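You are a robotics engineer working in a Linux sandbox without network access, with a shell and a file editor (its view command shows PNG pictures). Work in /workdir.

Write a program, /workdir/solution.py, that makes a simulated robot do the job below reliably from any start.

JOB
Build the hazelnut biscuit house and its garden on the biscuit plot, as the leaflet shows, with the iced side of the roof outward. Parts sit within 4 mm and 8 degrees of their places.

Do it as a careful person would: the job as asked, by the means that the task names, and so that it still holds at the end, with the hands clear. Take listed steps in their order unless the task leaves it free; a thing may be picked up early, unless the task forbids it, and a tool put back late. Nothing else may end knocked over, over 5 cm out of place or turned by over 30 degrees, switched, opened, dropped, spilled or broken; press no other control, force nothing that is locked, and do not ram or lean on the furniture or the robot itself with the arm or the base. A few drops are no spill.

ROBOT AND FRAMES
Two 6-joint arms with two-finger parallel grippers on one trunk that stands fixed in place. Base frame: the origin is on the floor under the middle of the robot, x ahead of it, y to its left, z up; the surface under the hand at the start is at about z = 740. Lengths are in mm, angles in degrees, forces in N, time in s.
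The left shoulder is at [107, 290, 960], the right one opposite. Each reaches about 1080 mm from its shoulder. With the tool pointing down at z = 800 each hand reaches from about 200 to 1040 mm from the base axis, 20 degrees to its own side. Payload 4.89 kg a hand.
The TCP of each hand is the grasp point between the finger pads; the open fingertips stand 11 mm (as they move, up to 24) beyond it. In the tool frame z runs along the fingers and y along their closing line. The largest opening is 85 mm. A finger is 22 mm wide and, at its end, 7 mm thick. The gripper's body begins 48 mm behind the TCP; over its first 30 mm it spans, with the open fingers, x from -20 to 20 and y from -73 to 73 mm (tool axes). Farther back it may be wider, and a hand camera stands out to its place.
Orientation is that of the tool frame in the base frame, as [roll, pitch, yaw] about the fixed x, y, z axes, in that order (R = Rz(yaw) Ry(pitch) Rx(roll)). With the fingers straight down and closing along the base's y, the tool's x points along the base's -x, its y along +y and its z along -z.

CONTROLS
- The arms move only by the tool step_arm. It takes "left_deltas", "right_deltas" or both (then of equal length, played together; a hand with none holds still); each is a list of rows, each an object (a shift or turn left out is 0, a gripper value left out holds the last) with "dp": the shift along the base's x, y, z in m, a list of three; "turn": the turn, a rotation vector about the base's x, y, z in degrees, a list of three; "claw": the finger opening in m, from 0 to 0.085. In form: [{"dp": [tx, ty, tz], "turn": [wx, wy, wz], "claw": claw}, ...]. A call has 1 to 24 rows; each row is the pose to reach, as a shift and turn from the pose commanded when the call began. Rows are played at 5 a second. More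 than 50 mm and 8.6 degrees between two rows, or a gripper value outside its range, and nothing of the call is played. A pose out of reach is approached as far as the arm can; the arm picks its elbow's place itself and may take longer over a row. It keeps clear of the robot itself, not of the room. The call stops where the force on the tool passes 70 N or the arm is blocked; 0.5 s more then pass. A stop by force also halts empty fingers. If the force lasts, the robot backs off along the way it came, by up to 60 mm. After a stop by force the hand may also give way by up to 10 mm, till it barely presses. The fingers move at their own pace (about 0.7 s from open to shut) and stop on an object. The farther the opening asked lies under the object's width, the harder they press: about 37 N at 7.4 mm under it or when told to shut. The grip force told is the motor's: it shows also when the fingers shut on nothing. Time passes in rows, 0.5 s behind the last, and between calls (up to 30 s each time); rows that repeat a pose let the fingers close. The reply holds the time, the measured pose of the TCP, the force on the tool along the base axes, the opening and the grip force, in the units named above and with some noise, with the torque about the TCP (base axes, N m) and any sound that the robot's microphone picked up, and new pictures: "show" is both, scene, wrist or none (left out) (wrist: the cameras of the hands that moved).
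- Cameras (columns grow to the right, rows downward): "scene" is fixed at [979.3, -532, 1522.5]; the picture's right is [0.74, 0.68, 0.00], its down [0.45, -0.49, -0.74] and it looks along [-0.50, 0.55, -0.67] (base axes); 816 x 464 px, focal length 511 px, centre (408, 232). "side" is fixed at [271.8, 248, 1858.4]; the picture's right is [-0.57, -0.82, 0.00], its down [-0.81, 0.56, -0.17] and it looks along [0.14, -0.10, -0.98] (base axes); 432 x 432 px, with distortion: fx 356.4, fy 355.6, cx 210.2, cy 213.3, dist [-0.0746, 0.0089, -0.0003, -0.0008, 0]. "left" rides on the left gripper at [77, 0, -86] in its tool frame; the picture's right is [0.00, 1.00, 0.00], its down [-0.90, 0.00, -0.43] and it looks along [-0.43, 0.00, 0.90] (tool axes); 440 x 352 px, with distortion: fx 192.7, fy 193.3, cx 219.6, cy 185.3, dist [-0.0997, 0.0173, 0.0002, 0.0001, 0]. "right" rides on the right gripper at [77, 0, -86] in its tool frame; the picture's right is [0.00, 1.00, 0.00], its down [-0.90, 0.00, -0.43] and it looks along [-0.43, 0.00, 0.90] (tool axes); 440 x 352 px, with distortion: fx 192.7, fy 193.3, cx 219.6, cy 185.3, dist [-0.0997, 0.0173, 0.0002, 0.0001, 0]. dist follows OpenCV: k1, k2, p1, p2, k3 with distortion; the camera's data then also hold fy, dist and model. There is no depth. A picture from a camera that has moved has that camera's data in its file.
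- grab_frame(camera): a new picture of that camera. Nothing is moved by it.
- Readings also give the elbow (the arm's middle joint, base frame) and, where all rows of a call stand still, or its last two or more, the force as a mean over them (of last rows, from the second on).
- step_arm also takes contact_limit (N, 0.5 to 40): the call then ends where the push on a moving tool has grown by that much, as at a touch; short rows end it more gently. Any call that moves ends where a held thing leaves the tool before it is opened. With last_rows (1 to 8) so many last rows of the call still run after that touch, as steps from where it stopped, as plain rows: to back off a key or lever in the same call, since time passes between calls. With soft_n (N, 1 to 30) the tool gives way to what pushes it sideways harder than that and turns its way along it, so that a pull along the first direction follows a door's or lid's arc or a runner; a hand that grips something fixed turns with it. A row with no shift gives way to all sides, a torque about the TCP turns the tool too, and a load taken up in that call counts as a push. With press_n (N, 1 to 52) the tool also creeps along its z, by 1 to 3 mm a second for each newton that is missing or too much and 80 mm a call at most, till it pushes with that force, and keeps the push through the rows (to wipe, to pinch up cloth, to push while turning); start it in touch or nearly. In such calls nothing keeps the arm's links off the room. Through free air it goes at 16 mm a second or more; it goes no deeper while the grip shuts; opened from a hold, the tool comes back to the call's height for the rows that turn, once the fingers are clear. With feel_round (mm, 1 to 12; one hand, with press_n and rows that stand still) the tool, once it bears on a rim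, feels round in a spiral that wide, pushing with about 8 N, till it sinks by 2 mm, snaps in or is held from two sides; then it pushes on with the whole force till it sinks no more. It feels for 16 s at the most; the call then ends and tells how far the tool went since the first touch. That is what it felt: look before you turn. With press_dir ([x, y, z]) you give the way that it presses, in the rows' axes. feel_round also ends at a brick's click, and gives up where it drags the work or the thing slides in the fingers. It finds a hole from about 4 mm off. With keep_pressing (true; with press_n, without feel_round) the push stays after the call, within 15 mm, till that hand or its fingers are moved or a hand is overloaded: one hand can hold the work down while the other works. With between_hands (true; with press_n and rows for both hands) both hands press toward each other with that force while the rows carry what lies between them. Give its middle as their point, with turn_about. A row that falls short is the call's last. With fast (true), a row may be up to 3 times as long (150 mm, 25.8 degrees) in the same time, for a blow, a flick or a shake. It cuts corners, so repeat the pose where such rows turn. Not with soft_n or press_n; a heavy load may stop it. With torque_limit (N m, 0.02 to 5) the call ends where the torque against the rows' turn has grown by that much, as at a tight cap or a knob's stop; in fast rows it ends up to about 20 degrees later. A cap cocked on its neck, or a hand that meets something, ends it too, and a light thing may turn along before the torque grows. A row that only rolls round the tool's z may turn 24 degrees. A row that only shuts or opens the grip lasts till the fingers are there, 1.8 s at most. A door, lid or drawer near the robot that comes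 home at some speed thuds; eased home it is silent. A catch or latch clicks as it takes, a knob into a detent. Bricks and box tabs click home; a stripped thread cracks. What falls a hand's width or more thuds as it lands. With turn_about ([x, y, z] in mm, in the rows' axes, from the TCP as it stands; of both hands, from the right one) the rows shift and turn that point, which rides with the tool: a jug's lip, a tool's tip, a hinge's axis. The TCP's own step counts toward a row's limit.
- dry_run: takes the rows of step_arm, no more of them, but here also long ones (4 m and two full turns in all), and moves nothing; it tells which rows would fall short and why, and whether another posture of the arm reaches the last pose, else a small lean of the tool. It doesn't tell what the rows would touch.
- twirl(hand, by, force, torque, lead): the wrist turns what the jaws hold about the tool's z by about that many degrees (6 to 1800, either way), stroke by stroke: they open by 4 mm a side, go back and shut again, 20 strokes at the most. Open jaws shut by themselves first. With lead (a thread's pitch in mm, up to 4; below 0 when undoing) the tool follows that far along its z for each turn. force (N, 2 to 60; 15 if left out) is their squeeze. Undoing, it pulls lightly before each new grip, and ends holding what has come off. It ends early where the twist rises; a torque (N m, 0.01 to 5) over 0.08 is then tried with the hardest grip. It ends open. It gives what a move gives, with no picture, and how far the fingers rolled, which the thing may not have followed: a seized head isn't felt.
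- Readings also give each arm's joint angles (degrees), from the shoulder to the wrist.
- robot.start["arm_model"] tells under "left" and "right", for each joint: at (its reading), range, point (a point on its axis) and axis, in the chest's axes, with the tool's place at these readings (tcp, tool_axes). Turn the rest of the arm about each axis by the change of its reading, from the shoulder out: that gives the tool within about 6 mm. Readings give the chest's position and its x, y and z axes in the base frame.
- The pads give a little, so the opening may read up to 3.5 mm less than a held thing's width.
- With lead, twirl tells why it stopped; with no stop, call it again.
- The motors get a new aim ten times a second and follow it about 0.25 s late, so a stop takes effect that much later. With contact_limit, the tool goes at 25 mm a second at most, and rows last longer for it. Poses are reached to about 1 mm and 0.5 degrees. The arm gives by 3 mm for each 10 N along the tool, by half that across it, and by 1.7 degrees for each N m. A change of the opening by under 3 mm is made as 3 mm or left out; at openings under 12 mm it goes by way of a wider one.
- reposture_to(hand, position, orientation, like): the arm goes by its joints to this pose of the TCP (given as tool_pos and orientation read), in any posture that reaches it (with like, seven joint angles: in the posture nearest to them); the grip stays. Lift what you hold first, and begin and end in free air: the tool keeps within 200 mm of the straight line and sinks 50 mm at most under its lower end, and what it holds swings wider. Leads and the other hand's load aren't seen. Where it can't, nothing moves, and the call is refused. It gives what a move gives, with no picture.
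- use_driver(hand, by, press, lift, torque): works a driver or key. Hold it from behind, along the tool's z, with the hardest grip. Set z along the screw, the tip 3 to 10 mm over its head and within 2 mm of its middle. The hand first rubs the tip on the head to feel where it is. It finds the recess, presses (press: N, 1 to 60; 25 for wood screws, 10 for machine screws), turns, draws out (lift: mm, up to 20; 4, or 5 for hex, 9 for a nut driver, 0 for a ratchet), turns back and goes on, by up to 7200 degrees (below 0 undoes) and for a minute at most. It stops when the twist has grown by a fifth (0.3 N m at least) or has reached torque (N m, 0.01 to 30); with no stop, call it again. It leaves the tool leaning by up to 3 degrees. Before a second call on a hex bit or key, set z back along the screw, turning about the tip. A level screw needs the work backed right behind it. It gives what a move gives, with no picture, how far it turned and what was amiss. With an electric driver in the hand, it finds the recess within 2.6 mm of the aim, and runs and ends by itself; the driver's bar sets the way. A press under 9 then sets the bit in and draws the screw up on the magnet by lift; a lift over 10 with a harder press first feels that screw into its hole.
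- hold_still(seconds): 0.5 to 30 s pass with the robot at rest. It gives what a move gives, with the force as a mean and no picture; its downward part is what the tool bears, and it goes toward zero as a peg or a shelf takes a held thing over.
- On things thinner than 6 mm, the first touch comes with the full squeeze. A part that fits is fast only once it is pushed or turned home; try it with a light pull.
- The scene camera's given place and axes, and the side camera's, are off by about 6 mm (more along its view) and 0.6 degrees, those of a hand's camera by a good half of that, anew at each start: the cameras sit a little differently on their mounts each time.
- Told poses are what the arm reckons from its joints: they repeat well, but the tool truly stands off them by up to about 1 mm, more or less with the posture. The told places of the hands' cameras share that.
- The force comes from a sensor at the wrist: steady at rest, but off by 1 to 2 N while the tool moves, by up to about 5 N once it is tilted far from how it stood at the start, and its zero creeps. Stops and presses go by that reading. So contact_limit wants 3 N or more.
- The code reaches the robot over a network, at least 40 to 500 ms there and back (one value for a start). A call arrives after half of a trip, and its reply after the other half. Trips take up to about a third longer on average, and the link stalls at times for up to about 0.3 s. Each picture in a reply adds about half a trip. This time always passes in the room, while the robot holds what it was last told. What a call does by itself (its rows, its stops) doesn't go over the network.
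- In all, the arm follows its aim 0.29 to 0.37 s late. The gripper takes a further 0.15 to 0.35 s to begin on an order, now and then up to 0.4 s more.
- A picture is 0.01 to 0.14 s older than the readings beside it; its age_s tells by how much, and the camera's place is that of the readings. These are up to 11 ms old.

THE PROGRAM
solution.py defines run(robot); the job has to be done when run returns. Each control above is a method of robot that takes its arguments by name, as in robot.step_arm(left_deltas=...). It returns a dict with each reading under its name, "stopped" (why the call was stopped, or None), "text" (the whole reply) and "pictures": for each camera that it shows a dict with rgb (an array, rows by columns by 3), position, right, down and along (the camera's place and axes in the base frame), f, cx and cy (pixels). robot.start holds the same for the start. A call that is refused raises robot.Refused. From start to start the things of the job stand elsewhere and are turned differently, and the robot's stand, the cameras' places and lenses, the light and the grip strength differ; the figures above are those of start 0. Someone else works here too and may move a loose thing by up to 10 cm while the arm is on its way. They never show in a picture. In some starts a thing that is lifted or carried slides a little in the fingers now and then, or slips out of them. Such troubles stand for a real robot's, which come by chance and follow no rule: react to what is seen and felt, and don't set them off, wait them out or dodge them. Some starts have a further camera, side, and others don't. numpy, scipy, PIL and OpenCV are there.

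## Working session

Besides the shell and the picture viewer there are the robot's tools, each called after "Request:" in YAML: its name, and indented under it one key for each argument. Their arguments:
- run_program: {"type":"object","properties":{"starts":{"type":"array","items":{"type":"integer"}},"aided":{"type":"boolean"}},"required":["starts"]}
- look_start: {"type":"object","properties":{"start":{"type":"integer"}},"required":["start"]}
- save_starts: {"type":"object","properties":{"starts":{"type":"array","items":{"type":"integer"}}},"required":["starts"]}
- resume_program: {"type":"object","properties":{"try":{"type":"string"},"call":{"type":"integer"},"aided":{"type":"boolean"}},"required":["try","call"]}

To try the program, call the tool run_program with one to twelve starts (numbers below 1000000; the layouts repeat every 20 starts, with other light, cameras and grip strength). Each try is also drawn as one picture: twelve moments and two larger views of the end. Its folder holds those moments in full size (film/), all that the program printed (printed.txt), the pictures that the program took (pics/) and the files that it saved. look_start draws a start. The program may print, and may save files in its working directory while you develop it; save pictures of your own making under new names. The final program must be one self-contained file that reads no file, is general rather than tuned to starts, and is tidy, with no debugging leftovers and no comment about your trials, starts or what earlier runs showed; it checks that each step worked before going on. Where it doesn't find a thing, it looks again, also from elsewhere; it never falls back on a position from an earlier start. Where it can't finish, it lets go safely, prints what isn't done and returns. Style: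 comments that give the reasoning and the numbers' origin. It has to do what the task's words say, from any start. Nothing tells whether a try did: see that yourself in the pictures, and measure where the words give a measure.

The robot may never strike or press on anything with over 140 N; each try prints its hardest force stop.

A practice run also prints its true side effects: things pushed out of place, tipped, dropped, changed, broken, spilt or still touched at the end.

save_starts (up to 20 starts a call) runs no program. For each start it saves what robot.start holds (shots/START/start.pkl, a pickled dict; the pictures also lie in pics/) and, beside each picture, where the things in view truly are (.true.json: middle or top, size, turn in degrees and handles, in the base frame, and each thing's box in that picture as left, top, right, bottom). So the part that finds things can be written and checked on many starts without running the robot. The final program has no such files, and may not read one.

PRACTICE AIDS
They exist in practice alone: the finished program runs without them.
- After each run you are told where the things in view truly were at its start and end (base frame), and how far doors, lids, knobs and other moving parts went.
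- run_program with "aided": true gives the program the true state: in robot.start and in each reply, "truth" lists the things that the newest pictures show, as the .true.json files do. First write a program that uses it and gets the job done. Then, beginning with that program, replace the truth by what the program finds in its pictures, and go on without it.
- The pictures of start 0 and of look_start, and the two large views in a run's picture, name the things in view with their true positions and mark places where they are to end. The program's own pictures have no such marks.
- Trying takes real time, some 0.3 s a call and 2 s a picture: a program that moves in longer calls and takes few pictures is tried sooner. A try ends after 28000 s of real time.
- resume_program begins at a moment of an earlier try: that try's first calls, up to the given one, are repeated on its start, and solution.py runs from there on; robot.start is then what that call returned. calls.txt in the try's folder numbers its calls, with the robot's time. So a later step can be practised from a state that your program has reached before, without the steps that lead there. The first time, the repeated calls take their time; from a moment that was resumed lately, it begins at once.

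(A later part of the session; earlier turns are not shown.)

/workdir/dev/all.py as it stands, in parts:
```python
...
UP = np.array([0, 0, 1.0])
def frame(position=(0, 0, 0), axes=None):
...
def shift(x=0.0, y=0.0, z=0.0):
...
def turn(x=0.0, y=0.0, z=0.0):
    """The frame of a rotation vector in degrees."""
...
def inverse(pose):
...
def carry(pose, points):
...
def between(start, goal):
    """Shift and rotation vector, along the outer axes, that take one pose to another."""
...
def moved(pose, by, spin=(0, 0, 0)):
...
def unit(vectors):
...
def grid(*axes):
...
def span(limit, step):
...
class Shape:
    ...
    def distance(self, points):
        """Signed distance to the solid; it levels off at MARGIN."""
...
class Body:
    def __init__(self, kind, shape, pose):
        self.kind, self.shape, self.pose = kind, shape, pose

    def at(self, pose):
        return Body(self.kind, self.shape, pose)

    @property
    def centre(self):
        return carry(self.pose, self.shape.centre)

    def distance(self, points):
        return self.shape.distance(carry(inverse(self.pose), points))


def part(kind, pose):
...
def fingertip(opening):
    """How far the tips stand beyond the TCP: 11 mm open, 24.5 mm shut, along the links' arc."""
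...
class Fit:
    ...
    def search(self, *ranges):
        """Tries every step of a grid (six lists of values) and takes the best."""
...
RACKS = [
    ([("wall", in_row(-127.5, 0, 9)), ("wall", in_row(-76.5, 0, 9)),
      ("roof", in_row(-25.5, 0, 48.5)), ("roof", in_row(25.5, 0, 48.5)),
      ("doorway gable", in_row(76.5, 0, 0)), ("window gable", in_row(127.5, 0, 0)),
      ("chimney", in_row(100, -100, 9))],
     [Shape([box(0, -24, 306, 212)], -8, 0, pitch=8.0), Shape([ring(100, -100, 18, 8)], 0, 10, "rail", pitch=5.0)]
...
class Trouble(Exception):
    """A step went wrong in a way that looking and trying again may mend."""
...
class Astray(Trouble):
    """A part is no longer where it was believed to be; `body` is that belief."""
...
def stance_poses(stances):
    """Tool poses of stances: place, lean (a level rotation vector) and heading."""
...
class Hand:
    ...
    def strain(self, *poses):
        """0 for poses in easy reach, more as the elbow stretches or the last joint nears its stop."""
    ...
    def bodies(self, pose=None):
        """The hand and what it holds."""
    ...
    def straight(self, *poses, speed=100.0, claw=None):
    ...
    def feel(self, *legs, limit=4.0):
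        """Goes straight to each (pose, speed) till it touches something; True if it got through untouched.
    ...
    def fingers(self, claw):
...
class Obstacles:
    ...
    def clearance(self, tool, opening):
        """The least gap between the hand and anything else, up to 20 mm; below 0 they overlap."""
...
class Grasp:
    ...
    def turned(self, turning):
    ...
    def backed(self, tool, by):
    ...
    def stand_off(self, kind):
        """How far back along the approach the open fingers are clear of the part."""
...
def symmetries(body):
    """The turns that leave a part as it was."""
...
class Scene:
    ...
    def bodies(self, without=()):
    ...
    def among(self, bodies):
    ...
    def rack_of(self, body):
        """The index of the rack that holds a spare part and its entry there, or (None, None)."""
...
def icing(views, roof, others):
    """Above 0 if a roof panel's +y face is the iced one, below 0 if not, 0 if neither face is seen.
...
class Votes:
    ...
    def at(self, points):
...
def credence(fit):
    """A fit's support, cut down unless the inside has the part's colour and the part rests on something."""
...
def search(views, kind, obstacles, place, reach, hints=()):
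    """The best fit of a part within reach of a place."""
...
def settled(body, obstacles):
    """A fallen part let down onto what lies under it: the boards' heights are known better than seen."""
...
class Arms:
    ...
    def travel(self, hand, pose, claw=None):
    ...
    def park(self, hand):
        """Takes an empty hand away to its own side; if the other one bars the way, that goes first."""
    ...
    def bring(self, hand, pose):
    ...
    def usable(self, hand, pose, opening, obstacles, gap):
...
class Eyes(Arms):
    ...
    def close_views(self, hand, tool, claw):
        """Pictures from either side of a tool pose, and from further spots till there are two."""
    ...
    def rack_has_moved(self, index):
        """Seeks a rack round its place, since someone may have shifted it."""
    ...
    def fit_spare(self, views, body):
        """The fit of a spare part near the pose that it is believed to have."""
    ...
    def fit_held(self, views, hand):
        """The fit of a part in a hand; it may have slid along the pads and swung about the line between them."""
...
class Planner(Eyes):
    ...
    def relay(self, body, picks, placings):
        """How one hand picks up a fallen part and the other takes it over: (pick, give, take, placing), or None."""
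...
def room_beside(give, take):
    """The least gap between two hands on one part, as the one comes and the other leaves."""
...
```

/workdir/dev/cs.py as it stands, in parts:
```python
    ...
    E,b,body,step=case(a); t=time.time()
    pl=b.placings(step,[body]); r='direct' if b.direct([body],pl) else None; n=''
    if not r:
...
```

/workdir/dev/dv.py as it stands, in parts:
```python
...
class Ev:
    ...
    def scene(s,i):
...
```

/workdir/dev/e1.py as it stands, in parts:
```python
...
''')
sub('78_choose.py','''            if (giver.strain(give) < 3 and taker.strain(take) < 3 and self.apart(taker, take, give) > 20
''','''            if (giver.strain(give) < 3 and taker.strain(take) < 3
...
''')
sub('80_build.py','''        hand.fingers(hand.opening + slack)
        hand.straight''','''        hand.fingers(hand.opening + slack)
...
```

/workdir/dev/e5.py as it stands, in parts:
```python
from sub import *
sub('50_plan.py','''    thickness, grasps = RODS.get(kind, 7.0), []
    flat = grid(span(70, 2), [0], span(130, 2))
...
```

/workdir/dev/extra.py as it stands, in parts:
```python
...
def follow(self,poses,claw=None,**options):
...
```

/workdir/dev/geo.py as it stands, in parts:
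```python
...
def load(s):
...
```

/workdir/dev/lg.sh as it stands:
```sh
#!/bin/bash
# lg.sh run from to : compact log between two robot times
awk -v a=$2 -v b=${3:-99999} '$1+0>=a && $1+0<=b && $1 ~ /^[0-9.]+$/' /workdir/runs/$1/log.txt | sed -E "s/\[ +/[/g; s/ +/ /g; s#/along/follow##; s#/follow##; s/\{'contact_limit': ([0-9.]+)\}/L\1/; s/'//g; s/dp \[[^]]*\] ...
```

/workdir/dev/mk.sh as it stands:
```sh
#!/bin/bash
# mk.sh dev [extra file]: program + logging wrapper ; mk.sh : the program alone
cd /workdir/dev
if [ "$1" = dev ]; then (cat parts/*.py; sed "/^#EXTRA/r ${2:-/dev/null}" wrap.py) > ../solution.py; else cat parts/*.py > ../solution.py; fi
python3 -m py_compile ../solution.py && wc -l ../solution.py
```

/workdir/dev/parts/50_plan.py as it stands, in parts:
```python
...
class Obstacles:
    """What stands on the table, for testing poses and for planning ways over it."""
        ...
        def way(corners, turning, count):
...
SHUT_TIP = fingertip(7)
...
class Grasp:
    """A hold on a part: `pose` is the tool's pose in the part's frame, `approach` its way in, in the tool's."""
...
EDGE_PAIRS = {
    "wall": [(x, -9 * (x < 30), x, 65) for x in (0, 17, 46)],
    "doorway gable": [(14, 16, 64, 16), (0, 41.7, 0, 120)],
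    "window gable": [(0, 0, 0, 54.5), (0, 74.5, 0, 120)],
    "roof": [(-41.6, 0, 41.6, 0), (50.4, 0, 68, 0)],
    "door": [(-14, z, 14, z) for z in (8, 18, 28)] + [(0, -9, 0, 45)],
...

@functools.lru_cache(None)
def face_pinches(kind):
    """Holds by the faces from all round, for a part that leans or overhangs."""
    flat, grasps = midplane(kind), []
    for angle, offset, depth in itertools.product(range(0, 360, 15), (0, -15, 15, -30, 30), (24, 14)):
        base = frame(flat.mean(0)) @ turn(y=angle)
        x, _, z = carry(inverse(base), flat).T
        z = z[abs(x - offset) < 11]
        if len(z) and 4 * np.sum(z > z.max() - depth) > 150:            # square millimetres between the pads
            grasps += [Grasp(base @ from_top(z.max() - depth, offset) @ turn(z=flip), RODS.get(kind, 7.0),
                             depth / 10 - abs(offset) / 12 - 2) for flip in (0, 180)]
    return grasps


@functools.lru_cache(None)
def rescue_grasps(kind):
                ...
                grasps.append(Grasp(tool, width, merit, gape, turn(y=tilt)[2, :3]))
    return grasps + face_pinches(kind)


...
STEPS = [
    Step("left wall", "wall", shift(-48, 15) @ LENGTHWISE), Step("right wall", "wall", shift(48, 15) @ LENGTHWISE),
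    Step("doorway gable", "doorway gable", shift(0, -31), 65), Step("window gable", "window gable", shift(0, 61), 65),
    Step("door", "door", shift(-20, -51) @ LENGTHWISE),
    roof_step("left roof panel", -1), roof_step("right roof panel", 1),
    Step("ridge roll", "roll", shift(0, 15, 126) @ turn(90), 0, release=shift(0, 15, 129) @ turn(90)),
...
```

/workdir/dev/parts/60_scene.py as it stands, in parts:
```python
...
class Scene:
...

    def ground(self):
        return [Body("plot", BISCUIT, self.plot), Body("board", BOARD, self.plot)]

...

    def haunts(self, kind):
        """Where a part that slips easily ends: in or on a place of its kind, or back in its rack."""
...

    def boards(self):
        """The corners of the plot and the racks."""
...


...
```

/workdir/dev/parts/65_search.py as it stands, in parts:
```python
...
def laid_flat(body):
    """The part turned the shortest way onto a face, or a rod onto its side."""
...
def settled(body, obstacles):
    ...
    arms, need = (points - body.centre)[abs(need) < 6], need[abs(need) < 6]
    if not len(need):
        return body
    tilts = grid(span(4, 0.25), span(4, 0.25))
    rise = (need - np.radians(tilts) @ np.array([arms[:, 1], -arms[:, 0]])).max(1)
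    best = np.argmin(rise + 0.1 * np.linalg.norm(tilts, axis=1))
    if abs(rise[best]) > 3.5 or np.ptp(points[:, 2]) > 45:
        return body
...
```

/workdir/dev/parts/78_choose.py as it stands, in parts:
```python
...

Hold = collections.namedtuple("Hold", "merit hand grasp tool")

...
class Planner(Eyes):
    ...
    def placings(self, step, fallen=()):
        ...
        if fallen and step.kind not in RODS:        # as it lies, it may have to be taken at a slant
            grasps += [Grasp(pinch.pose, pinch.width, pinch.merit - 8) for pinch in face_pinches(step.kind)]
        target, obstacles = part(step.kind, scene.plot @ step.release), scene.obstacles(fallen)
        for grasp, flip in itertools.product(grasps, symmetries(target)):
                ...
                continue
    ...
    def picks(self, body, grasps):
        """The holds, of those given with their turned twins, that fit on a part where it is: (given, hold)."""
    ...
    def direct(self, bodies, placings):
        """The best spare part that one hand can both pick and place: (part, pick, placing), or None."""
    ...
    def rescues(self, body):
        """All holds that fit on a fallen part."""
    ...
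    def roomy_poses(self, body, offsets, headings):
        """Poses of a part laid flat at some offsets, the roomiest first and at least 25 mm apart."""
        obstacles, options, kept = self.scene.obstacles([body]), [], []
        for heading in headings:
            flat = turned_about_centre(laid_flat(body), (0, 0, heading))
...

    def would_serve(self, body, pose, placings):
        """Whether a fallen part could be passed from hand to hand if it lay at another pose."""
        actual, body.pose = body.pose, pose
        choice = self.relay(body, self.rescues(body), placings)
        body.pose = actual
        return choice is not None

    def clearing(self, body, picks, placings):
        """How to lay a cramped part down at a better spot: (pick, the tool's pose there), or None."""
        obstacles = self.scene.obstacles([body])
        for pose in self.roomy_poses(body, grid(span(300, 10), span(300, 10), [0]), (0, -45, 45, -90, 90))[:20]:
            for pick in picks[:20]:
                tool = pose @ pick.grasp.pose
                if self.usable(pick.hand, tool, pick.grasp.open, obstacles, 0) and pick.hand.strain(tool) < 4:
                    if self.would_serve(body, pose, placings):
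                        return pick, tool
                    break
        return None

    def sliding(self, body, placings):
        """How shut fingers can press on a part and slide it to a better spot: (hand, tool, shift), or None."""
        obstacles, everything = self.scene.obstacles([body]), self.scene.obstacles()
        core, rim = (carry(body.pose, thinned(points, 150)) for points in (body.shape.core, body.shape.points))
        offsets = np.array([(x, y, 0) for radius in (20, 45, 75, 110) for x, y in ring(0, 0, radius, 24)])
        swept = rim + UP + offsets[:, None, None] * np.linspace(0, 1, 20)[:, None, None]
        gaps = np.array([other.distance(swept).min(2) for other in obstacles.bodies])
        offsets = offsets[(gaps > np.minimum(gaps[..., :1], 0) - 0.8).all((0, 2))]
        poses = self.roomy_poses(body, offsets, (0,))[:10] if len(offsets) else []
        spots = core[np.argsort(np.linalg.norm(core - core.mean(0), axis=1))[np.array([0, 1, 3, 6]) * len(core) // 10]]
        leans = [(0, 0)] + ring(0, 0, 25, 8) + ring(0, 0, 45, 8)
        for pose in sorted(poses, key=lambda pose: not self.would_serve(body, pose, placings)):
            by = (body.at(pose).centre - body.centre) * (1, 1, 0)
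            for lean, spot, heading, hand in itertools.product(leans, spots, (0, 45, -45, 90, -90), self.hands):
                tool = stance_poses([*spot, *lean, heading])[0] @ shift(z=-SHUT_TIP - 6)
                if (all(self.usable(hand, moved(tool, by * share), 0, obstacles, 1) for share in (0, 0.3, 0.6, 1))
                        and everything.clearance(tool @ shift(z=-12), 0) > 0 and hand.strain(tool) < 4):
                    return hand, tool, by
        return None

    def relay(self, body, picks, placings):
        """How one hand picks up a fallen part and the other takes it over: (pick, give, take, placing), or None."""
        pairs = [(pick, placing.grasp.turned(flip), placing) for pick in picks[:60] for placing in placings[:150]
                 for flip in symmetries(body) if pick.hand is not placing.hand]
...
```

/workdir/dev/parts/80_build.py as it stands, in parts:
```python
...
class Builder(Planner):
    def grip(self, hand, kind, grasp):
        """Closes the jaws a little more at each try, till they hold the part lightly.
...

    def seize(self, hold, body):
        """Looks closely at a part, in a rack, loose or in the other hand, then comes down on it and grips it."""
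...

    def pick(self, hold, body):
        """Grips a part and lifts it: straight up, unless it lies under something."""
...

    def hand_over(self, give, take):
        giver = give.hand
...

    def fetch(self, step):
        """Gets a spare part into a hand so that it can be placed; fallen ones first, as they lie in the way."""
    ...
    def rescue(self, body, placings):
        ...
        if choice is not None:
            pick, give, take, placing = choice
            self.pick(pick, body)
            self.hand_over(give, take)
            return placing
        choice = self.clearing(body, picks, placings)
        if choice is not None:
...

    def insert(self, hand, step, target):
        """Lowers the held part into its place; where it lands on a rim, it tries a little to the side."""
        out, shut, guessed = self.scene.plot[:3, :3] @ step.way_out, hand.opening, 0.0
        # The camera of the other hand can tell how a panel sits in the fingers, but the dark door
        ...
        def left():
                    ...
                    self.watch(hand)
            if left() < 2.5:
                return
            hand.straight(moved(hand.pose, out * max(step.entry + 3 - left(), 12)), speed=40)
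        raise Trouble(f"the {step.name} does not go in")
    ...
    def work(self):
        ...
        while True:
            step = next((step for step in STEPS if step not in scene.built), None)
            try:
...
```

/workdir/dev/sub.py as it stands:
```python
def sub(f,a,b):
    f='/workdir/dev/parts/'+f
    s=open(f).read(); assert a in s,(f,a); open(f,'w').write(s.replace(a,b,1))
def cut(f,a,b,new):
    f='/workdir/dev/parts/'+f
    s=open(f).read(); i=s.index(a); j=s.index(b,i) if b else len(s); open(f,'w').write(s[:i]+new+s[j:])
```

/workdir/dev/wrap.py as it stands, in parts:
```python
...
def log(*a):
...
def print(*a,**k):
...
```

```bash
cd /workdir/dev; cat > e3.py <<'EOF'
from sub import *
cut('80_build.py','    def seize(self, hold, body):','    def pick(self, hold, body):','''    def close_on(self, hand, grasp, body, probes=(0,)):
        """Goes in along a grasp's approach and grips; where a finger lands on something, it tries a little aside."""
        above, tool = hand.pose, body.pose @ grasp.pose
        for aside in probes:
            goal = tool @ shift(y=aside)
            hand.feel((grasp.backed(goal, 9), 20), (goal, 20 if len(probes) == 1 else 10), limit=4)
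            if np.linalg.norm((hand.pose - goal)[:3, 3]) < 2:
                break
            hand.straight(above, speed=40)
        else:
            raise Trouble(f"the fingers met something on their way to the {body.kind}")
        if not self.grip(hand, body.kind, grasp):
            hand.fingers(grasp.open)
            hand.straight(above)
            raise Trouble(f"the {body.kind} was not gripped")
        # The pads square the part up; only within their plane does it stay as it stood.
        meant = inverse(grasp.pose)
        by, spin = between(meant, inverse(hand.pose) @ body.pose)
        hand.load, hand.home = part(body.kind, moved(meant, by * (1, 0, 1), spin * (0, 1, 0))), hand.pose

    def seize(self, hold, body):
        """Looks closely at a part in a rack, or at a loose one, then comes down on it and grips it."""
        scene, (_, hand, grasp, tool) = self.scene, hold
        rack, entry = scene.rack_of(body)
        self.failed.append(tool)
        views = self.close_views(hand, tool, grasp.open)
        if not views:
            raise Trouble(f"there is no view of the {body.kind}")
        fit = self.fit_spare(views, body)
        if fit.support < 0.3:
            if entry is not None and self.rack_has_moved(rack):
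                raise Trouble("the rack has been moved")
            raise Astray(f"the {body.kind} is not where it was", body)
        seen, obstacles = body.at(fit.pose), scene.among(scene.bodies([body]))
        if entry is None:
            body.pose = seen.pose = settled(seen, obstacles).pose
        elif body.kind == "roof" and icing(views, seen, obstacles.bodies) < -0.05:
            entry.pose = entry.pose @ turn(z=180)
            raise Trouble("the roof panel faces the other way")
        tool = seen.pose @ grasp.pose
        if obstacles.clearance(tool, grasp.open) < -1:
            why = f"there is no room for the fingers at the {body.kind}"
            raise Trouble(why) if entry is None else Astray(why, body)
        self.travel(hand, grasp.backed(tool, grasp.stand_off(body.kind)), grasp.open)
        self.close_on(hand, grasp, seen, (0, 1, -1, 2, -2, 3.2, -3.2) if entry is None else (0,))
        self.failed.pop()
        scene.take(body)

''')
cut('80_build.py','    def hand_over(self, give, take):','    def fetch(self, step):','''    def hand_over(self, choice, placings):
        """Passes a held part to the other hand, planning anew if it has swung in the fingers; gives the placing."""
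        for _ in range(3):
            _, give, take, placing = choice
            giver, taker, kind = give.hand, take.hand, give.hand.load.kind
            self.bring(giver, give.tool)
            views = self.close_views(taker, take.tool, take.grasp.open)
            fit = self.fit_held(views, giver) if views else None
            if fit is None or credence(fit) < 0.55:
                raise Trouble(f"the {kind} is not clearly seen in the hand")
            giver.load.pose, tool = inverse(giver.pose) @ fit.pose, fit.pose @ take.grasp.pose
            grasp = give.grasp.turned(inverse(give.grasp.pose @ giver.load.pose))
            if np.linalg.norm(between(take.tool, tool)[1]) < 12 and room_beside(grasp, take.grasp) > 1:
                above = take.grasp.backed(tool, take.grasp.stand_off(kind))
                taker.straight(above @ shift(z=-15), above, claw=take.grasp.open)
                self.close_on(taker, take.grasp, giver.held)
                giver.fingers(grasp.open)
                clear = grasp.backed(giver.pose, grasp.stand_off(kind) + 10)
                giver.straight(clear, clear @ shift(z=-70), speed=80)
                return placing
            self.park(taker)
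            choice = self.relay(giver.held, [give._replace(grasp=grasp)], placings)
            if choice is None:
                break
        raise Trouble(f"the {kind} cannot be handed over as it hangs")

''')
sub('80_build.py','''            pick, give, take, placing = choice
            self.pick(pick, body)
            self.hand_over(give, take)
            return placing
''','''            self.pick(choice[0], body)
            return self.hand_over(choice, placings)
''')
EOF
python3 e3.py; F=1 W=165 ./lg.sh 027_start2 250 345 | grep -v "picture\|views" | grep -v "straight\|r along" | head -24; echo FENCE; F=1 W=150 ./lg.sh 027_start11 2540 2800 | grep "fit_spare\|TROUB\|l feel\|fingers/" | head -22
```

```text
 250.5 fit [work, build, review] wall 1 step [-0.82 -0.33 -0.97 0.61 0.28 -0.35] sup 0.88 seen 182
 250.5 ===== right wall
 259.3 fit [pick, seize, fit_spare] wall 1 step [0.83 0.81 -0.34 0.05 -0. -0.04] sup 0.74 seen 132
 261.6 #108 r feel/follow 11 L4 -> [521.1 -349.9 815.9] [179.9 -0.2 91. ] F [-0.3 0. 0.8] w 20.7 0.0 
 264.7 #109 r fingers/follow 2 -> [521. -349.9 815.9] [179.9 -0.2 91. ] F [-0.5 0.2 0.7] w 6.9 1.9 
 266.5 #110 r fingers/follow 2 -> [521.1 -349.9 815.9] [179.9 -0.2 91. ] F [-0.1 0.1 0.8] w 20.7 0.0 
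 268.2 #111 r fingers/follow 2 -> [521. -349.9 815.9] [179.9 -0.2 91. ] F [-0.3 0.2 0.9] w 6.9 2.1 
 269.9 #112 r fingers/follow 2 -> [521.1 -349.9 815.9] [179.9 -0.2 91. ] F [-0.2 0.2 0.9] w 20.7 0.0 
 271.6 #113 r fingers/follow 2 -> [521. -349.9 815.9] [179.9 -0.2 91. ] F [-0.1 0. 0.8] w 6.9 2.0 
 273.3 #114 r fingers/follow 2 -> [521.1 -349.9 815.9] [179.9 -0.2 91. ] F [-0.1 0.2 1.1] w 20.7 0.1 
 274.9 #115 r fingers/follow 2 -> [521. -349.9 815.9] [179.9 -0.2 91. ] F [-0.2 -0.2 1. ] w 6.9 18.0 
 284.4 fit [work, build, sight_plot] plot 1 step [0.37 0.7 0.47 -0.03 0.01 0.03] sup 1.00 seen 214
 284.4 #119 r feel/follow 19 L3 -> [621.6 -25.1 826. ] [-179.9 0. 179.2] F [0. 0.4 0.5] w 6.9 17.1 TOUCH 17
 289.1 #121 l along/follow 18 -> [640.4 98.3 835.9] [-127.3 -29. -149.8] F [1.6 2.2 2.1] w 85.2 0.1 
 294.9 fit [build, insert, watch] plot 1 step [0. 0. 0. 0. 0. 0.] [-0.75 0.47 2.11 0.19 -0.01 0.13] sup 0.76 seen 174
 294.9 fit [build, insert, watch] wall 1 step [-1.21 -0.02 -3.6 0.01 -0.23 0. ] sup 0.64 seen 102
 296.9 #124 r feel/follow 13 L3 -> [619.5 -25.1 818.6] [179.9 -0.4 179.7] F [0.3 0.6 1.4] w 6.9 17.2 TOUCH 13
 300.2 fit [build, insert, watch] plot 1 step [0. 0. 0. 0. 0. 0.] [-0.74 0.41 2.11 0.19 -0.01 0.13] sup 0.76 seen 174
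 300.2 fit [build, insert, watch] wall 1 step [0.08 -0.03 -0.54 0. -0.24 0.01] sup 0.67 seen 81
 300.2 #126 r feel/follow 3 L8 -> [619.4 -25.3 817.9] [179.9 -0.5 179.7] F [0.7 0.4 2.5] w 6.9 16.9 TOUCH 3
 302.5 fit [build, insert, watch] plot 1 step [0. 0. 0. 0. 0. 0.] [-0.85 0.4 1.99 0.19 -0.02 0.13] sup 0.76 seen 174
 302.5 fit [build, insert, watch] wall 1 step [0.06 -0.03 -0.55 0. -0.29 0.02] sup 0.69 seen 81
 304.6 #129 r feel/follow 11 L3 -> [619.8 -24.3 826.5] [-179.9 -1. 179.4] F [0.2 -0.1 -0.1] w 6.9 17.3 TOUCH 3
 306.0 fit [build, insert, watch] plot 1 step [0. 0. 0. 0. 0. 0.] [-0.77 0.47 2.08 0.19 -0.01 0.12] sup 0.76 seen 175
FENCE
 2541.7 #1045 l fingers/follow 2 -> [624.7 153.2 766.5] [-179.4 6.9 -110.1] F [-1.8 0.3 2.6] w 59.6 1.1 
 2543.4 #1046 l fingers/follow 2 -> [624.6 153.3 766.4] [-179. 6.7 -110.1] F [-0.6 0.8 0.1] w 66.4 0.0 
 2545.0 #1047 l fingers/follow 2 -> [624.5 153.1 766.7] [-179.2 6.8 -110. ] F [-1.7 0.2 2.8] w 59.2 0.9 
 2546.8 #1048 l fingers/follow 2 -> [625.2 153.8 765.8] [-179.2 6.8 -110. ] F [-0.8 0.6 -0.6] w 67.2 0.0 
 2548.3 #1049 l fingers/follow 2 -> [625.4 153.2 766.6] [-179.3 6.8 -110.1] F [-1.1 1. 2.5] w 59.6 0.7 
 2550.1 #1050 l fingers/follow 2 -> [625.2 153.2 765.7] [-179.3 6.8 -110.1] F [-0.5 0.2 0. ] w 66.4 0.1 
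 2551.8 #1051 l fingers/follow 2 -> [625.3 153.1 766.7] [-179.4 6.9 -110.1] F [-0.6 0.3 2.1] w 58.8 1.1 
 2553.6 #1052 l fingers/follow 2 -> [625.5 152.9 765.5] [-179.4 6.9 -110.1] F [-0.3 0.3 0. ] w 66.8 0.1 
 2555.4 #1053 l fingers/follow 2 -> [625.4 152.9 766.6] [-179.4 6.9 -110. ] F [-0.7 -0.2 3.1] w 58.8 1.4 
 2557.2 #1054 l fingers/follow 2 -> [625.4 152.8 765.9] [-179. 6.7 -110. ] F [-0.9 0.9 0.3] w 66.8 0.1 
 2558.9 #1055 l fingers/follow 2 -> [625.2 152.8 767. ] [-179.1 6.7 -109.9] F [-1.6 0.9 3.5] w 58.4 1.8 
 2560.7 #1056 l fingers/follow 2 -> [625.3 152.8 766. ] [-179.1 6.7 -110.4] F [-0.7 0.4 0.1] w 66.4 0.0 
 2562.5 #1057 l fingers/follow 2 -> [625.3 152.8 766.9] [-179.2 6.7 -110.4] F [-1. 0.8 3.2] w 58.4 1.6 
 2564.2 #1058 l fingers/follow 2 -> [625.3 152.8 765.8] [-179.2 6.7 -110.4] F [-0.5 0.5 0.2] w 67.2 0.0 
 2566.0 #1059 l fingers/follow 2 -> [625.3 152.8 767. ] [-179.1 6.7 -110.4] F [-0.4 0.6 3.1] w 58.4 1.5 
 2567.7 #1060 l fingers/follow 2 -> [625.1 152.4 765.9] [-179.2 6.7 -110.4] F [-0.1 0.5 0.4] w 67.2 0.1 
 2569.3 #1061 l fingers/follow 2 -> [625.3 152.6 767. ] [-179.1 6.7 -110.3] F [-1.1 0.1 2.5] w 58.0 1.7 
 2571.1 #1062 l fingers/follow 2 -> [624.5 153.4 766. ] [-179.1 6.7 -110.3] F [-0.4 0.5 0.3] w 67.2 0.1 
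 2572.8 #1063 l fingers/follow 2 -> [624.7 153.2 767.1] [-179.1 6.8 -110.3] F [-1.4 0.3 2.8] w 58.0 2.0 
 2574.6 #1064 l fingers/follow 2 -> [624.4 153.4 766.1] [-179.1 6.8 -110.3] F [-0.7 0.5 0.2] w 66.8 0.0 
 2576.4 #1065 l fingers/follow 2 -> [624.8 153.1 767.2] [-178.9 6.8 -110.2] F [-1.2 0.5 2.4] w 57.6 1.8 stopped in row 2 (left hand): the held thing l
 2579.1 #1066 l fingers/follow 2 -> [624.7 153.2 767.4] [-179. 6.8 -110.2] F [-1. 0.6 0.8] w 57.2 1.2 
```

```bash
cd /workdir/runs; python3 - <<'EOF'
import glob,re,numpy as np,collections
R=collections.defaultdict(list)
for f in glob.glob('02[2-8]_*/log.txt'):
    L=open(f).read().split('\n'); last=None
    for i,l in enumerate(L):
        if "'watch'] plot" in l: ps=float(re.search(r'sup (\S+)',l).group(1))
        elif "'watch'] " in l and ' fit ' in l:
            k=l.split("'watch'] ")[1].split(' 1 step')[0]; R[k].append((float(re.search(r'sup (\S+)',l).group(1)),ps))
for k,v in R.items():
    v=np.array(v); print(k,len(v),np.percentile(v[:,0],(5,25,50,75)).round(2),np.percentile(v[:,1],(5,25,50)).round(2))
N=collections.defaultdict(list)
for f in sorted(glob.glob('02[48]_*/log.txt')):
    step=None
    for l in open(f):
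        if '=====' in l: step=l.split('===== ')[1].strip(); N[step].append(0)
        if 'insert/feel' in l: N[step][-1]+=1
for k,v in N.items(): print(k,v)
EOF
```

```text
foot 144 [0.71 0.8  0.86 0.9 ] [0.36 0.42 0.57]
crown 4 [0.79 0.82 0.85 0.88] [0.94 0.94 0.97]
window gable 2 [0.45 0.55 0.66 0.78] [0.93 0.95 0.97]
fence 26 [0.61 0.68 0.84 0.91] [0.44 0.54 0.86]
roof 13 [0.82 0.86 0.9  0.9 ] [0.84 0.84 0.86]
wall 91 [0.62 0.7  0.85 0.92] [0.75 0.76 0.95]
doorway gable 4 [0.26 0.57 0.75 0.83] [0.94 0.96 0.97]
left wall [1, 1, 1, 1, 2, 3, 2, 1, 1, 1, 1, 2]
right wall [1, 1, 1, 2, 1, 2, 1, 1, 1, 1, 1, 2]
doorway gable [2, 2, 2, 2, 2, 2, 2, 2, 2, 2, 2, 2]
window gable [2, 2, 2, 2, 2, 2, 2, 2, 2, 2, 2, 2]
door [1, 1, 1, 1, 1, 4, 1, 1, 1, 1, 2, 2]
left roof panel [1, 3, 1, 1, 1, 1, 4, 1, 1, 1, 2, 1]
right roof panel [1, 1, 1, 1, 1, 1, 1, 1, 1, 1, 1]
ridge roll [1, 1, 1, 1, 1, 1, 1, 1, 1, 1, 1]
chimney [1, 1, 1, 1, 1, 1, 1, 1, 1, 1, 1]
left fir foot [1, 1, 1, 1, 1, 1, 1, 1, 1, 2, 1]
right fir foot [1, 1, 1, 2, 1, 1, 1, 1, 1, 1, 1]
left fir crown [2, 2, 2, 2, 2, 2, 2, 2, 2, 2, 2]
right fir crown [2, 2, 2, 2, 2, 2, 2, 2, 2, 2, 2]
left side fence [1, 0, 2, 1, 1, 1, 1, 1, 2, 1, 1, 1]
right side fence [1, 2, 1, 1, 2, 1, 2, 1, 1, 1, 2]
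left front fence [1, 2, 1, 1, 2, 1, 1, 1, 2, 1, 1]
right front fence [1, 1, 1, 1, 1, 1, 2, 1, 1, 1, 1]
left gate post [1, 1, 1, 1, 2, 1, 1, 1, 1, 1, 1]
right gate post [1, 1, 1, 1, 1, 1, 1, 1, 1, 1, 1]
```

```bash
cd /workdir/dev; cat > e3.py <<'EOF'
from sub import *
sub('80_build.py','''            if left() < 2.5:
                return
            hand.straight''','''            # If it stops twice in its slot, just short of home, the look after letting go decides.
            nearly += left() < min(6.5, step.entry - 2.5)
            if left() < 2.5 or nearly > 1:
                return
            hand.straight''')
sub('80_build.py','out, shut, guessed = self.scene.plot[:3, :3] @ step.way_out, hand.opening, 0.0','out, shut, guessed, nearly = self.scene.plot[:3, :3] @ step.way_out, hand.opening, 0.0, 0')
sub('50_plan.py','''@functools.lru_cache(None)
def rescue_grasps(kind):''','''@functools.lru_cache(None)
def edge_pinches(kind):
    """Holds by opposite edges with the fingers nearly in the part's plane, for one that stands close by another."""
    alone, grasps = Obstacles([part(kind, np.eye(4))], -1e4, np.zeros((1, 3))), []
    for (x1, z1, x2, z2), face, camera, tilt in itertools.product(EDGE_PAIRS[kind], (1, -1), (1, -1), (-65, 65, 90)):
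        a, b = np.array([x1, 0, z1], float), np.array([x2, 0, z2], float)
        width, y, z = np.linalg.norm(b - a), camera * unit(b - a), np.array([0, -face, 0.0])
        tool = frame((a + b) / 2, np.c_[np.cross(y, z), y, z]) @ turn(y=tilt) @ shift(z=9 - fingertip(width))
        if min(alone.clearance(tool @ shift(z=-back), min(width + 8, 85)) for back in (0, 12, 25)) > 2:
            grasps.append(Grasp(tool, width, -4, 8))
    return grasps


@functools.lru_cache(None)
def rescue_grasps(kind):''')
sub('50_plan.py','    return grasps + face_pinches(kind)','    return grasps + face_pinches(kind) + edge_pinches(kind)')
sub('78_choose.py','''            grasps += [Grasp(pinch.pose, pinch.width, pinch.merit - 8) for pinch in face_pinches(step.kind)]
''','''            grasps += [Grasp(pinch.pose, pinch.width, pinch.merit - 8, pinch.open - pinch.width)
                       for pinch in face_pinches(step.kind) + edge_pinches(step.kind)]
''')
sub('78_choose.py','''        obstacles, options, kept = self.scene.obstacles([body]), [], []
        for heading in headings:''','''        scene, options, kept = self.scene, [], []
        obstacles = scene.among(scene.bodies([body]) + [part(scene.step.kind, scene.plot @ scene.step.place)])
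        for heading in headings:''')
sub('60_scene.py','''    def ground(self):''','''    @property
    def step(self):
        """The leaflet's first step that is not done, or None."""
        return next((step for step in STEPS if step not in self.built), None)

    def ground(self):''')
sub('80_build.py','step = next((step for step in STEPS if step not in scene.built), None)','step = scene.step')
cut('78_choose.py','''        for pose in sorted(poses, key=lambda pose: not self.would_serve''','    def relay(self','''        for pose in sorted(poses, key=lambda pose: not self.would_serve(body, pose, placings)):
            by = (body.at(pose).centre - body.centre) * (1, 1, 0)
            # Best with the fingers side by side to the way, so that a rod lies between their tips.
            headings = np.degrees(np.arctan2(by[1], by[0])) + np.array([0, 180, 90, -90, 45, -45])
            for lean, spot, heading, hand in itertools.product(leans, spots, headings, self.hands):
                tool = stance_poses([*spot, *lean, heading])[0] @ shift(z=-SHUT_TIP - 6)
                if (all(self.usable(hand, moved(tool, by * share), TIP_GAP, obstacles, 1) for share in (0, 0.3, 0.6, 1))
                        and everything.clearance(tool @ shift(z=-12), TIP_GAP) > 0 and hand.strain(tool) < 4):
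                    return hand, tool, by
        return None

''')
sub('78_choose.py','Hold = collections','TIP_GAP = 5.0                                       # the opening with which the fingertips press on a part to slide it\nHold = collections')
cut('80_build.py','    def fetch(self, step):','    def insert(self','''    def fetch(self, step):
        """Gets a spare part into a hand so that it can be placed; fallen ones first, as they lie in the way."""
        scene = self.scene
        spares = [body for body in scene.spares() if body.kind == step.kind]
        fallen = sorted((body for body in spares if body in scene.loose), key=lambda body: -body.centre[2])[:1]
        placings = self.placings(step, fallen)
        self.make_room(part(step.kind, scene.plot @ step.release), 4 if placings else 35, fallen)
        choice = self.direct(fallen or spares, placings)
        if choice is None and fallen:
            body = fallen[0]
            for hand in self.hands:
                self.park(hand)
            passing = self.relay(body, self.rescues(body), placings)
            if passing is not None:
                self.pick(passing[0], body)
                return self.hand_over(passing, placings)
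            self.make_room(body, 30, fallen)
            if scene.ground()[1].distance(body.centre) > 35:        # off the plot it can wait till its like are used
                choice = self.direct([spare for spare in spares if spare is not body], self.placings(step))
            if choice is None:
                self.move_aside(body, placings)
                raise Astray(f"no hold fits on the {body.kind} as it lies", body)
        if choice is None:
            raise Trouble(f"no hold fits on the {step.kind}")
        body, pick, placing = choice
        self.pick(pick, body)
        return placing

    def make_room(self, body, margin, spared):
        """Moves other fallen parts away from a part or a place."""
        scene = self.scene
        for other in scene.loose:
            if other not in spared and other.distance(carry(body.pose, body.shape.points)).min() < margin:
                own = next(step for step in STEPS if step.kind == other.kind and step not in scene.built)
                self.move_aside(other, self.placings(own, [other]))

    def move_aside(self, body, placings):
        """Lays a loose part down at a better spot, or slides it there; that ends the try, as it has to be seen anew."""
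        for hand in self.hands:
            self.park(hand)
        choice = self.clearing(body, self.rescues(body), placings)
        if choice is not None:
            pick, spot = choice
            self.pick(pick, body)
            pick.hand.home = spot
            raise Trouble(f"the {body.kind} has to be laid down at a better spot")
        choice = self.sliding(body, placings)
        if choice is not None:
            self.slide(body, *choice)
            raise Astray(f"the {body.kind} had to be slid to a better spot", body)

    def slide(self, body, hand, tool, by):
        """Presses lightly on a part with the fingertips and draws it along; rubber grips it better than the table."""
        self.travel(hand, tool @ shift(z=-25), TIP_GAP)
        hand.feel((tool @ shift(z=-5), 20), (tool @ shift(z=10), 8), limit=3)
        start, rows = hand.pose, int(np.linalg.norm(by) / 6) + 1
        hand.follow([moved(start, by * k / rows) for k in range(rows + 1)], press_n=4, press_dir=[0, 0, -1])
        body.pose = moved(body.pose, (hand.pose - start)[:3, 3] * (1, 1, 0))
        hand.straight(moved(hand.pose, UP * 30), speed=60)

''')
EOF
python3 e3.py; ./mk.sh dev; sed -i "s/pl=b.placings(step,\[body\]); r='direct' if b.direct(\[body\],pl) else None; n=''/pl=b.placings(step,[body]); r=b.direct([body],pl); r=r and 'direct w%.0f'%r[1].grasp.width; n=''/" cs.py; (python3 cs.py 027s2:253 027s4:232 027s4:252 027s12:139 > o1.txt &  python3 cs.py 027s2:176 027s9:171 027s12:149 027s11:269 > o2.txt; wait); cat o1.txt o2.txt; cat extra.py
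```

```text
2491 ../solution.py
s2:253 foot z776 y0.0 134 8 NONE 131s
s4:232 foot z773 y0.6 152 0 NONE 9s
s4:252 foot z770 y0.7 152  direct w7 5s
s12:139 foot z776 y0.0 66  direct w7 6s
s2:176 roll z746 y1.0 20 0 slide [74. 10.] z-1.0 55s
s9:171 wall z764 y1.0 648 144 relay w65/14/0.0 16s
s12:149 foot z766 y0.8 66 16 clear w42 to [  27. -187.   -5.] 18s
s11:269 fence z748 y1.0 344 40 relay w60/6/0.0 12s
# simulated drops
DROP_P=0.85; FIRST=0
_rng=np.random.default_rng(int.from_bytes(os.urandom(4),'little')); SCHED={'t':None,'done':set()}
def _plan_drop(b,step):
    SCHED['t']=None
    if step.name not in SCHED['done']:
        SCHED['done'].add(step.name)
        if _rng.random()<DROP_P: SCHED['t']=_rng.uniform(0.6,7.0)
patch(Builder,'build',before=_plan_drop)
_follow=Hand.follow
def follow(self,poses,claw=None,**options):
    if self.load is None or SCHED['t'] is None or 'let_go' in callers(5): return _follow(self,poses,claw,**options)
    t=len(poses)*.2*(0.4 if options else 1)
    if t<SCHED['t']:
        SCHED['t']-=t; return _follow(self,poses,claw,**options)
    k=int(SCHED['t']/t*len(poses)); SCHED['t']=None; w=self.opening
    if k>20:
        if not _follow(self,poses[:k-4],claw,**options): return False
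        poses=poses[k-4:]; k=4
    rows=self.rows(poses[:k+3]); key=self.side+'_deltas'
    for r in rows[key][max(k-1,0):]: r['claw']=min(w+4,85)/1000
    log('NOTE SIMULATED DROP',callers(4),k,len(poses))
    self.readings.update(self.robot.step_arm(**rows,**options))
    body,self.load=self.held,None
    self.fingers(w+5)
    raise Astray(f"the {body.kind} slipped out of the fingers", body)
Hand.follow=follow
NEEDS={'wall':('doorway gable','window gable','roof','roll'),'doorway gable':('roof','roll'),'window gable':('roof','roll'),'roof':('roll',),'foot':('crown',)}
_work=Builder.work
def work(b):
    for _ in range(2):
        s=b.scene
        try: _work(b)
        except Stuck: pass
        todo=[x for x in STEPS if x not in s.built]
        if not todo: return
        log('NOTE GIVEN UP',todo[0].name); STATE.setdefault('given',[]).append(todo[0].name)
        for x in todo:
            if x is todo[0] or x.kind in NEEDS.get(todo[0].kind,()): STEPS.remove(x)
        for x in s.loose: x.kind='junk '+x.kind if 'junk' not in x.kind else x.kind
        s.lost.clear(); SCHED['t']=None
        try: b.free_hands()
        except Trouble: pass
        s.lost.clear()
Builder.work=work
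```

```bash
cd /workdir/dev; cat > e3.py <<'EOF'
from sub import *
sub('65_search.py','''    if not len(need):
        return body
    tilts''','''    if not len(need) or np.linalg.norm(between(body.pose, laid_flat(body).pose)[1]) > 22:      # it leans
        return body
    tilts''')
sub('65_search.py','if abs(rise[best]) > 3.5 or np.ptp(points[:, 2]) > 45:','if abs(rise[best]) > 3.5:')
cut('78_choose.py','    def would_serve(self','    def sliding(self','''    def would_serve(self, body, pose, placings):
        """Whether a fallen part could be picked up and placed if it lay at another pose."""
        actual, body.pose = body.pose, pose
        choice = self.relay(body, self.rescues(body), placings) or self.direct([body], placings)
        body.pose = actual
        return choice is not None

    def clearing(self, body, picks, placings):
        """How to put a cramped part back in its rack or at a roomy spot: (pick, the tool's pose there), or None."""
        obstacles = self.scene.obstacles([body])
        slots = [slot.pose @ flip for slot in self.scene.slots(body.kind) for flip in symmetries(body)
                 if all(other.distance(carry(slot.pose, slot.shape.core)).min() > 0 for other in obstacles.bodies)]
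        spots = self.roomy_poses(body, grid(span(300, 10), span(300, 10), [0]), (0, -45, 45, -90, 90))
        for pose in slots + spots[:20]:
            for pick in picks[:20]:
                tool = pose @ pick.grasp.pose
                if (tool[2, 2] < -0.45 and self.usable(pick.hand, tool, pick.grasp.open, obstacles, 0)
                        and pick.hand.strain(tool) < 4):
                    if self.would_serve(body, pose, placings):
                        return pick, tool
                    break
        return None

''')
cut('60_scene.py','    def haunts(self, kind):','    def boards(self):','''    def slots(self, kind):
        """The parts of a kind as they were packed."""
        return [part(kind, rack @ pose) for rack, (parts, _) in zip(self.racks, RACKS)
                for name, pose in parts if name == kind]

    def haunts(self, kind):
        """Where a part that slips easily ends: in or on a place of its kind, or back in its rack."""
        return self.slots(kind) + [part(kind, self.plot @ shift(*step.way_out * out) @ step.place) for step in STEPS
                                   if step.kind == kind and step not in self.built for out in {0, step.entry}]

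''')
EOF
python3 e3.py; ./mk.sh dev;  (python3 cs.py 027s2:253 027s4:232  > o1.txt &  python3 cs.py 027s12:149 027s4:66 027s4:262 027s4:272 > o2.txt; wait); cat o1.txt o2.txt; python3 why.py 027s4:232 | cut -c1-200
```

```text
2498 ../solution.py
s2:253 foot z776 y0.0 134 8 clear w42 to [-16. 106.  -1.] 20s
s4:232 foot z772 y0.7 152 0 NONE 10s
s12:149 foot z770 y0.7 66 16 clear w42 to [  24. -189.   -7.] 19s
s4:66 doorway gable z767 y1.0 534 0 slide [29. 69.] z-1.0 38s
s4:262 foot z768 y0.8 150  direct w7 6s
s4:272 foot z760 y1.0 150 12 relay w55/14/0.0 7s
027s4:232 foot [541. 225. 772.] 731.6876771756099 352.96881599893953
    (52, np.float64(0.0)) crown/-14:16
    (52, np.float64(0.5)) rack/-5:6 crown/-6:4 rack/-6:4 rack/-4:2
    (52, np.float64(-0.5)) rack/-5:6 rack/-4:2 rack/-6:4 crown/-6:4
    (55, np.float64(0.0)) crown/-8:8 crown/-9:4 crown/-10:4 foot/-4:4 foot/-3:4
    (55, np.float64(0.5)) foot/-7:4 foot/-6:4
    (55, np.float64(-0.5)) foot/-7:4 foot/-6:4
    (42, np.float64(0.0)) crown/-7:16
    (42, np.float64(0.5)) crown/-13:6 crown/-12:2 rack/-1:2 reach/arm:2 fence/-1:4
    (42, np.float64(-0.5)) rack/-1:2 reach/arm:2 fence/-1:4 crown/-13:6 crown/-12:2
    (7, np.float64(0.0)) post/-11:2 fence/-7:94 post/-15:2 fence/-6:20 fence/-10:12
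```

```bash
cd /workdir/dev; cat > e3.py <<'EOF'
from sub import *
sub('78_choose.py','''        offsets = offsets[(gaps > np.minimum(gaps[..., :1], 0) - 0.8).all((0, 2))]
        poses = self.roomy_poses(body, offsets, (0,))[:10] if len(offsets) else []
''','''        free = (gaps > np.minimum(gaps[..., :1], 0) - 0.8).all((0, 2))
        # If it is hemmed in all round, a short drag may still change how it lies.
        poses = self.roomy_poses(body, offsets[free] if free.any() else offsets[:24] / 2, (0,))[:10]
''')
EOF
python3 e3.py; ./mk.sh dev; python3 cs.py 027s4:232
```

```text
2499 ../solution.py
s4:232 foot z772 y0.7 152 0 slide [ 1. 10.] z-1.0 13s
```

Request:
run_program:
  starts: [118,138]

```text
start 118: the program ran to its end; ended at 908 s after 470 calls; force stops 0; side effects: none; picture: runs/029_start118/film.png
truly, at the start (base frame, mm): biscuit plot middle [489.0, 23.0, 750.0], turned 88.0 degrees; biscuit wall middle [432.0, -260.0, 785.0], turned -91.0 degrees; window gable middle [687.0, -262.0, 808.0], turned -91.0 degrees; roof panel middle [585.0, -261.0, 796.0], turned 66.0 degrees; fir tree foot middle [625.0, 385.0, 775.0], turned -90.0 degrees; fir tree crown middle [676.0, 385.0, 786.0], turned -90.0 degrees; gate post middle [472.0, 415.0, 776.0], turned -90.0 degrees; biscuit wall middle [483.0, -261.0, 785.0], turned -91.0 degrees; doorway gable middle [636.0, -262.0, 808.0], turned -91.0 degrees; roof panel middle [534.0, -261.0, 796.0], turned 66.0 degrees; fir tree foot middle [625.0, 285.0, 775.0], turned -90.0 degrees; fir tree crown middle [676.0, 285.0, 786.0], turned -90.0 degrees; gate post middle [421.0, 415.0, 776.0], turned -90.0 degrees; biscuit fence middle [574.0, 385.0, 768.0], turned -90.0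 degrees; biscuit fence middle [574.0, 285.0, 768.0], turned -90.0 degrees; biscuit fence middle [523.0, 385.0, 768.0], turned -90.0 degrees
truly, at the end (base frame, mm): biscuit plot middle [489.0, 23.0, 750.0], turned 88.0 degrees; biscuit wall middle [473.0, -24.0, 788.0], turned -1.0 degrees; window gable middle [428.0, 24.0, 820.0], turned -91.0 degrees; roof panel middle [474.0, 61.0, 847.0], turned -91.0 degrees; fir tree foot middle [427.0, -87.0, 779.0], turned -92.0 degrees; fir tree crown middle [428.0, -87.0, 798.0], turned 178.0 degrees; gate post middle [588.0, -6.0, 778.0], turned -92.0 degrees; biscuit wall middle [475.0, 72.0, 788.0], turned -1.0 degrees; doorway gable middle [519.0, 22.0, 820.0], turned -91.0 degrees; roof panel middle [473.0, -16.0, 847.0], turned 89.0 degrees; fir tree foot middle [433.0, 136.0, 779.0], turned -92.0 degrees; fir tree crown middle [432.0, 136.0, 798.0], turned -1.0 degrees; gate post middle [590.0, 46.0, 778.0], turned -92.0 degrees; biscuit fence middle [587.0, -65.0, 771.0], turned -92.0 degrees; biscuit fence middle [592.0, 105.0, 771.0], turned -92.0 degrees; biscuit fence middle [521.0, -110.0, 771.0], turned -2.0 degrees
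The house and its garden are built.

start 138: the program ran to its end; ended at 954 s after 414 calls; force stops 0; side effects: none; picture: runs/029_start138/film.png
truly, at the start (base frame, mm): biscuit plot middle [489.0, 23.0, 750.0], turned 88.0 degrees; biscuit wall middle [432.0, -260.0, 785.0], turned -91.0 degrees; window gable middle [687.0, -262.0, 808.0], turned -91.0 degrees; roof panel middle [585.0, -261.0, 796.0], turned 66.0 degrees; fir tree foot middle [625.0, 385.0, 775.0], turned -90.0 degrees; fir tree crown middle [676.0, 385.0, 786.0], turned -90.0 degrees; gate post middle [472.0, 415.0, 776.0], turned -90.0 degrees; biscuit wall middle [483.0, -260.0, 785.0], turned -91.0 degrees; doorway gable middle [636.0, -262.0, 808.0], turned -91.0 degrees; roof panel middle [534.0, -261.0, 796.0], turned 66.0 degrees; fir tree foot middle [625.0, 285.0, 775.0], turned -90.0 degrees; fir tree crown middle [676.0, 285.0, 786.0], turned -90.0 degrees; gate post middle [421.0, 415.0, 776.0], turned -90.0 degrees; biscuit fence middle [574.0, 385.0, 768.0], turned -90.0 degrees; biscuit fence middle [574.0, 285.0, 768.0], turned -90.0 degrees; biscuit fence middle [523.0, 385.0, 768.0], turned -90.0 degrees
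truly, at the end (base frame, mm): biscuit plot middle [489.0, 23.0, 750.0], turned 88.0 degrees; biscuit wall middle [472.0, -25.0, 788.0], turned -2.0 degrees; window gable middle [428.0, 24.0, 820.0], turned -92.0 degrees; roof panel middle [476.0, 60.0, 847.0], turned -92.0 degrees; fir tree foot middle [427.0, -86.0, 779.0], turned -92.0 degrees; fir tree crown middle [426.0, -86.0, 798.0], turned 178.0 degrees; gate post middle [588.0, -6.0, 778.0], turned -91.0 degrees; biscuit wall middle [475.0, 71.0, 788.0], turned -2.0 degrees; doorway gable middle [520.0, 21.0, 820.0], turned -92.0 degrees; roof panel middle [473.0, -16.0, 847.0], turned 88.0 degrees; fir tree foot middle [433.0, 137.0, 779.0], turned -92.0 degrees; fir tree crown middle [433.0, 136.0, 798.0], turned -2.0 degrees; gate post middle [590.0, 46.0, 778.0], turned -91.0 degrees; biscuit fence middle [587.0, -65.0, 771.0], turned -92.0 degrees; biscuit fence middle [592.0, 106.0, 771.0], turned -92.0 degrees; biscuit fence middle [528.0, 154.0, 771.0], turned -2.0 degrees
The house and its garden are built.
```

```bash
cd /workdir/dev; python3 notes.py '029*' | grep -v ":$" | cut -c1-200; grep -c "watch" ../runs/029*/log.txt; ./mk.sh dev extra.py
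```

```text
029_start118
848 right gate post: The house and its garden are built
029_start138
884 right gate post: The house and its garden are built
../runs/029_start118/log.txt:31
../runs/029_start138/log.txt:11
2544 ../solution.py
```

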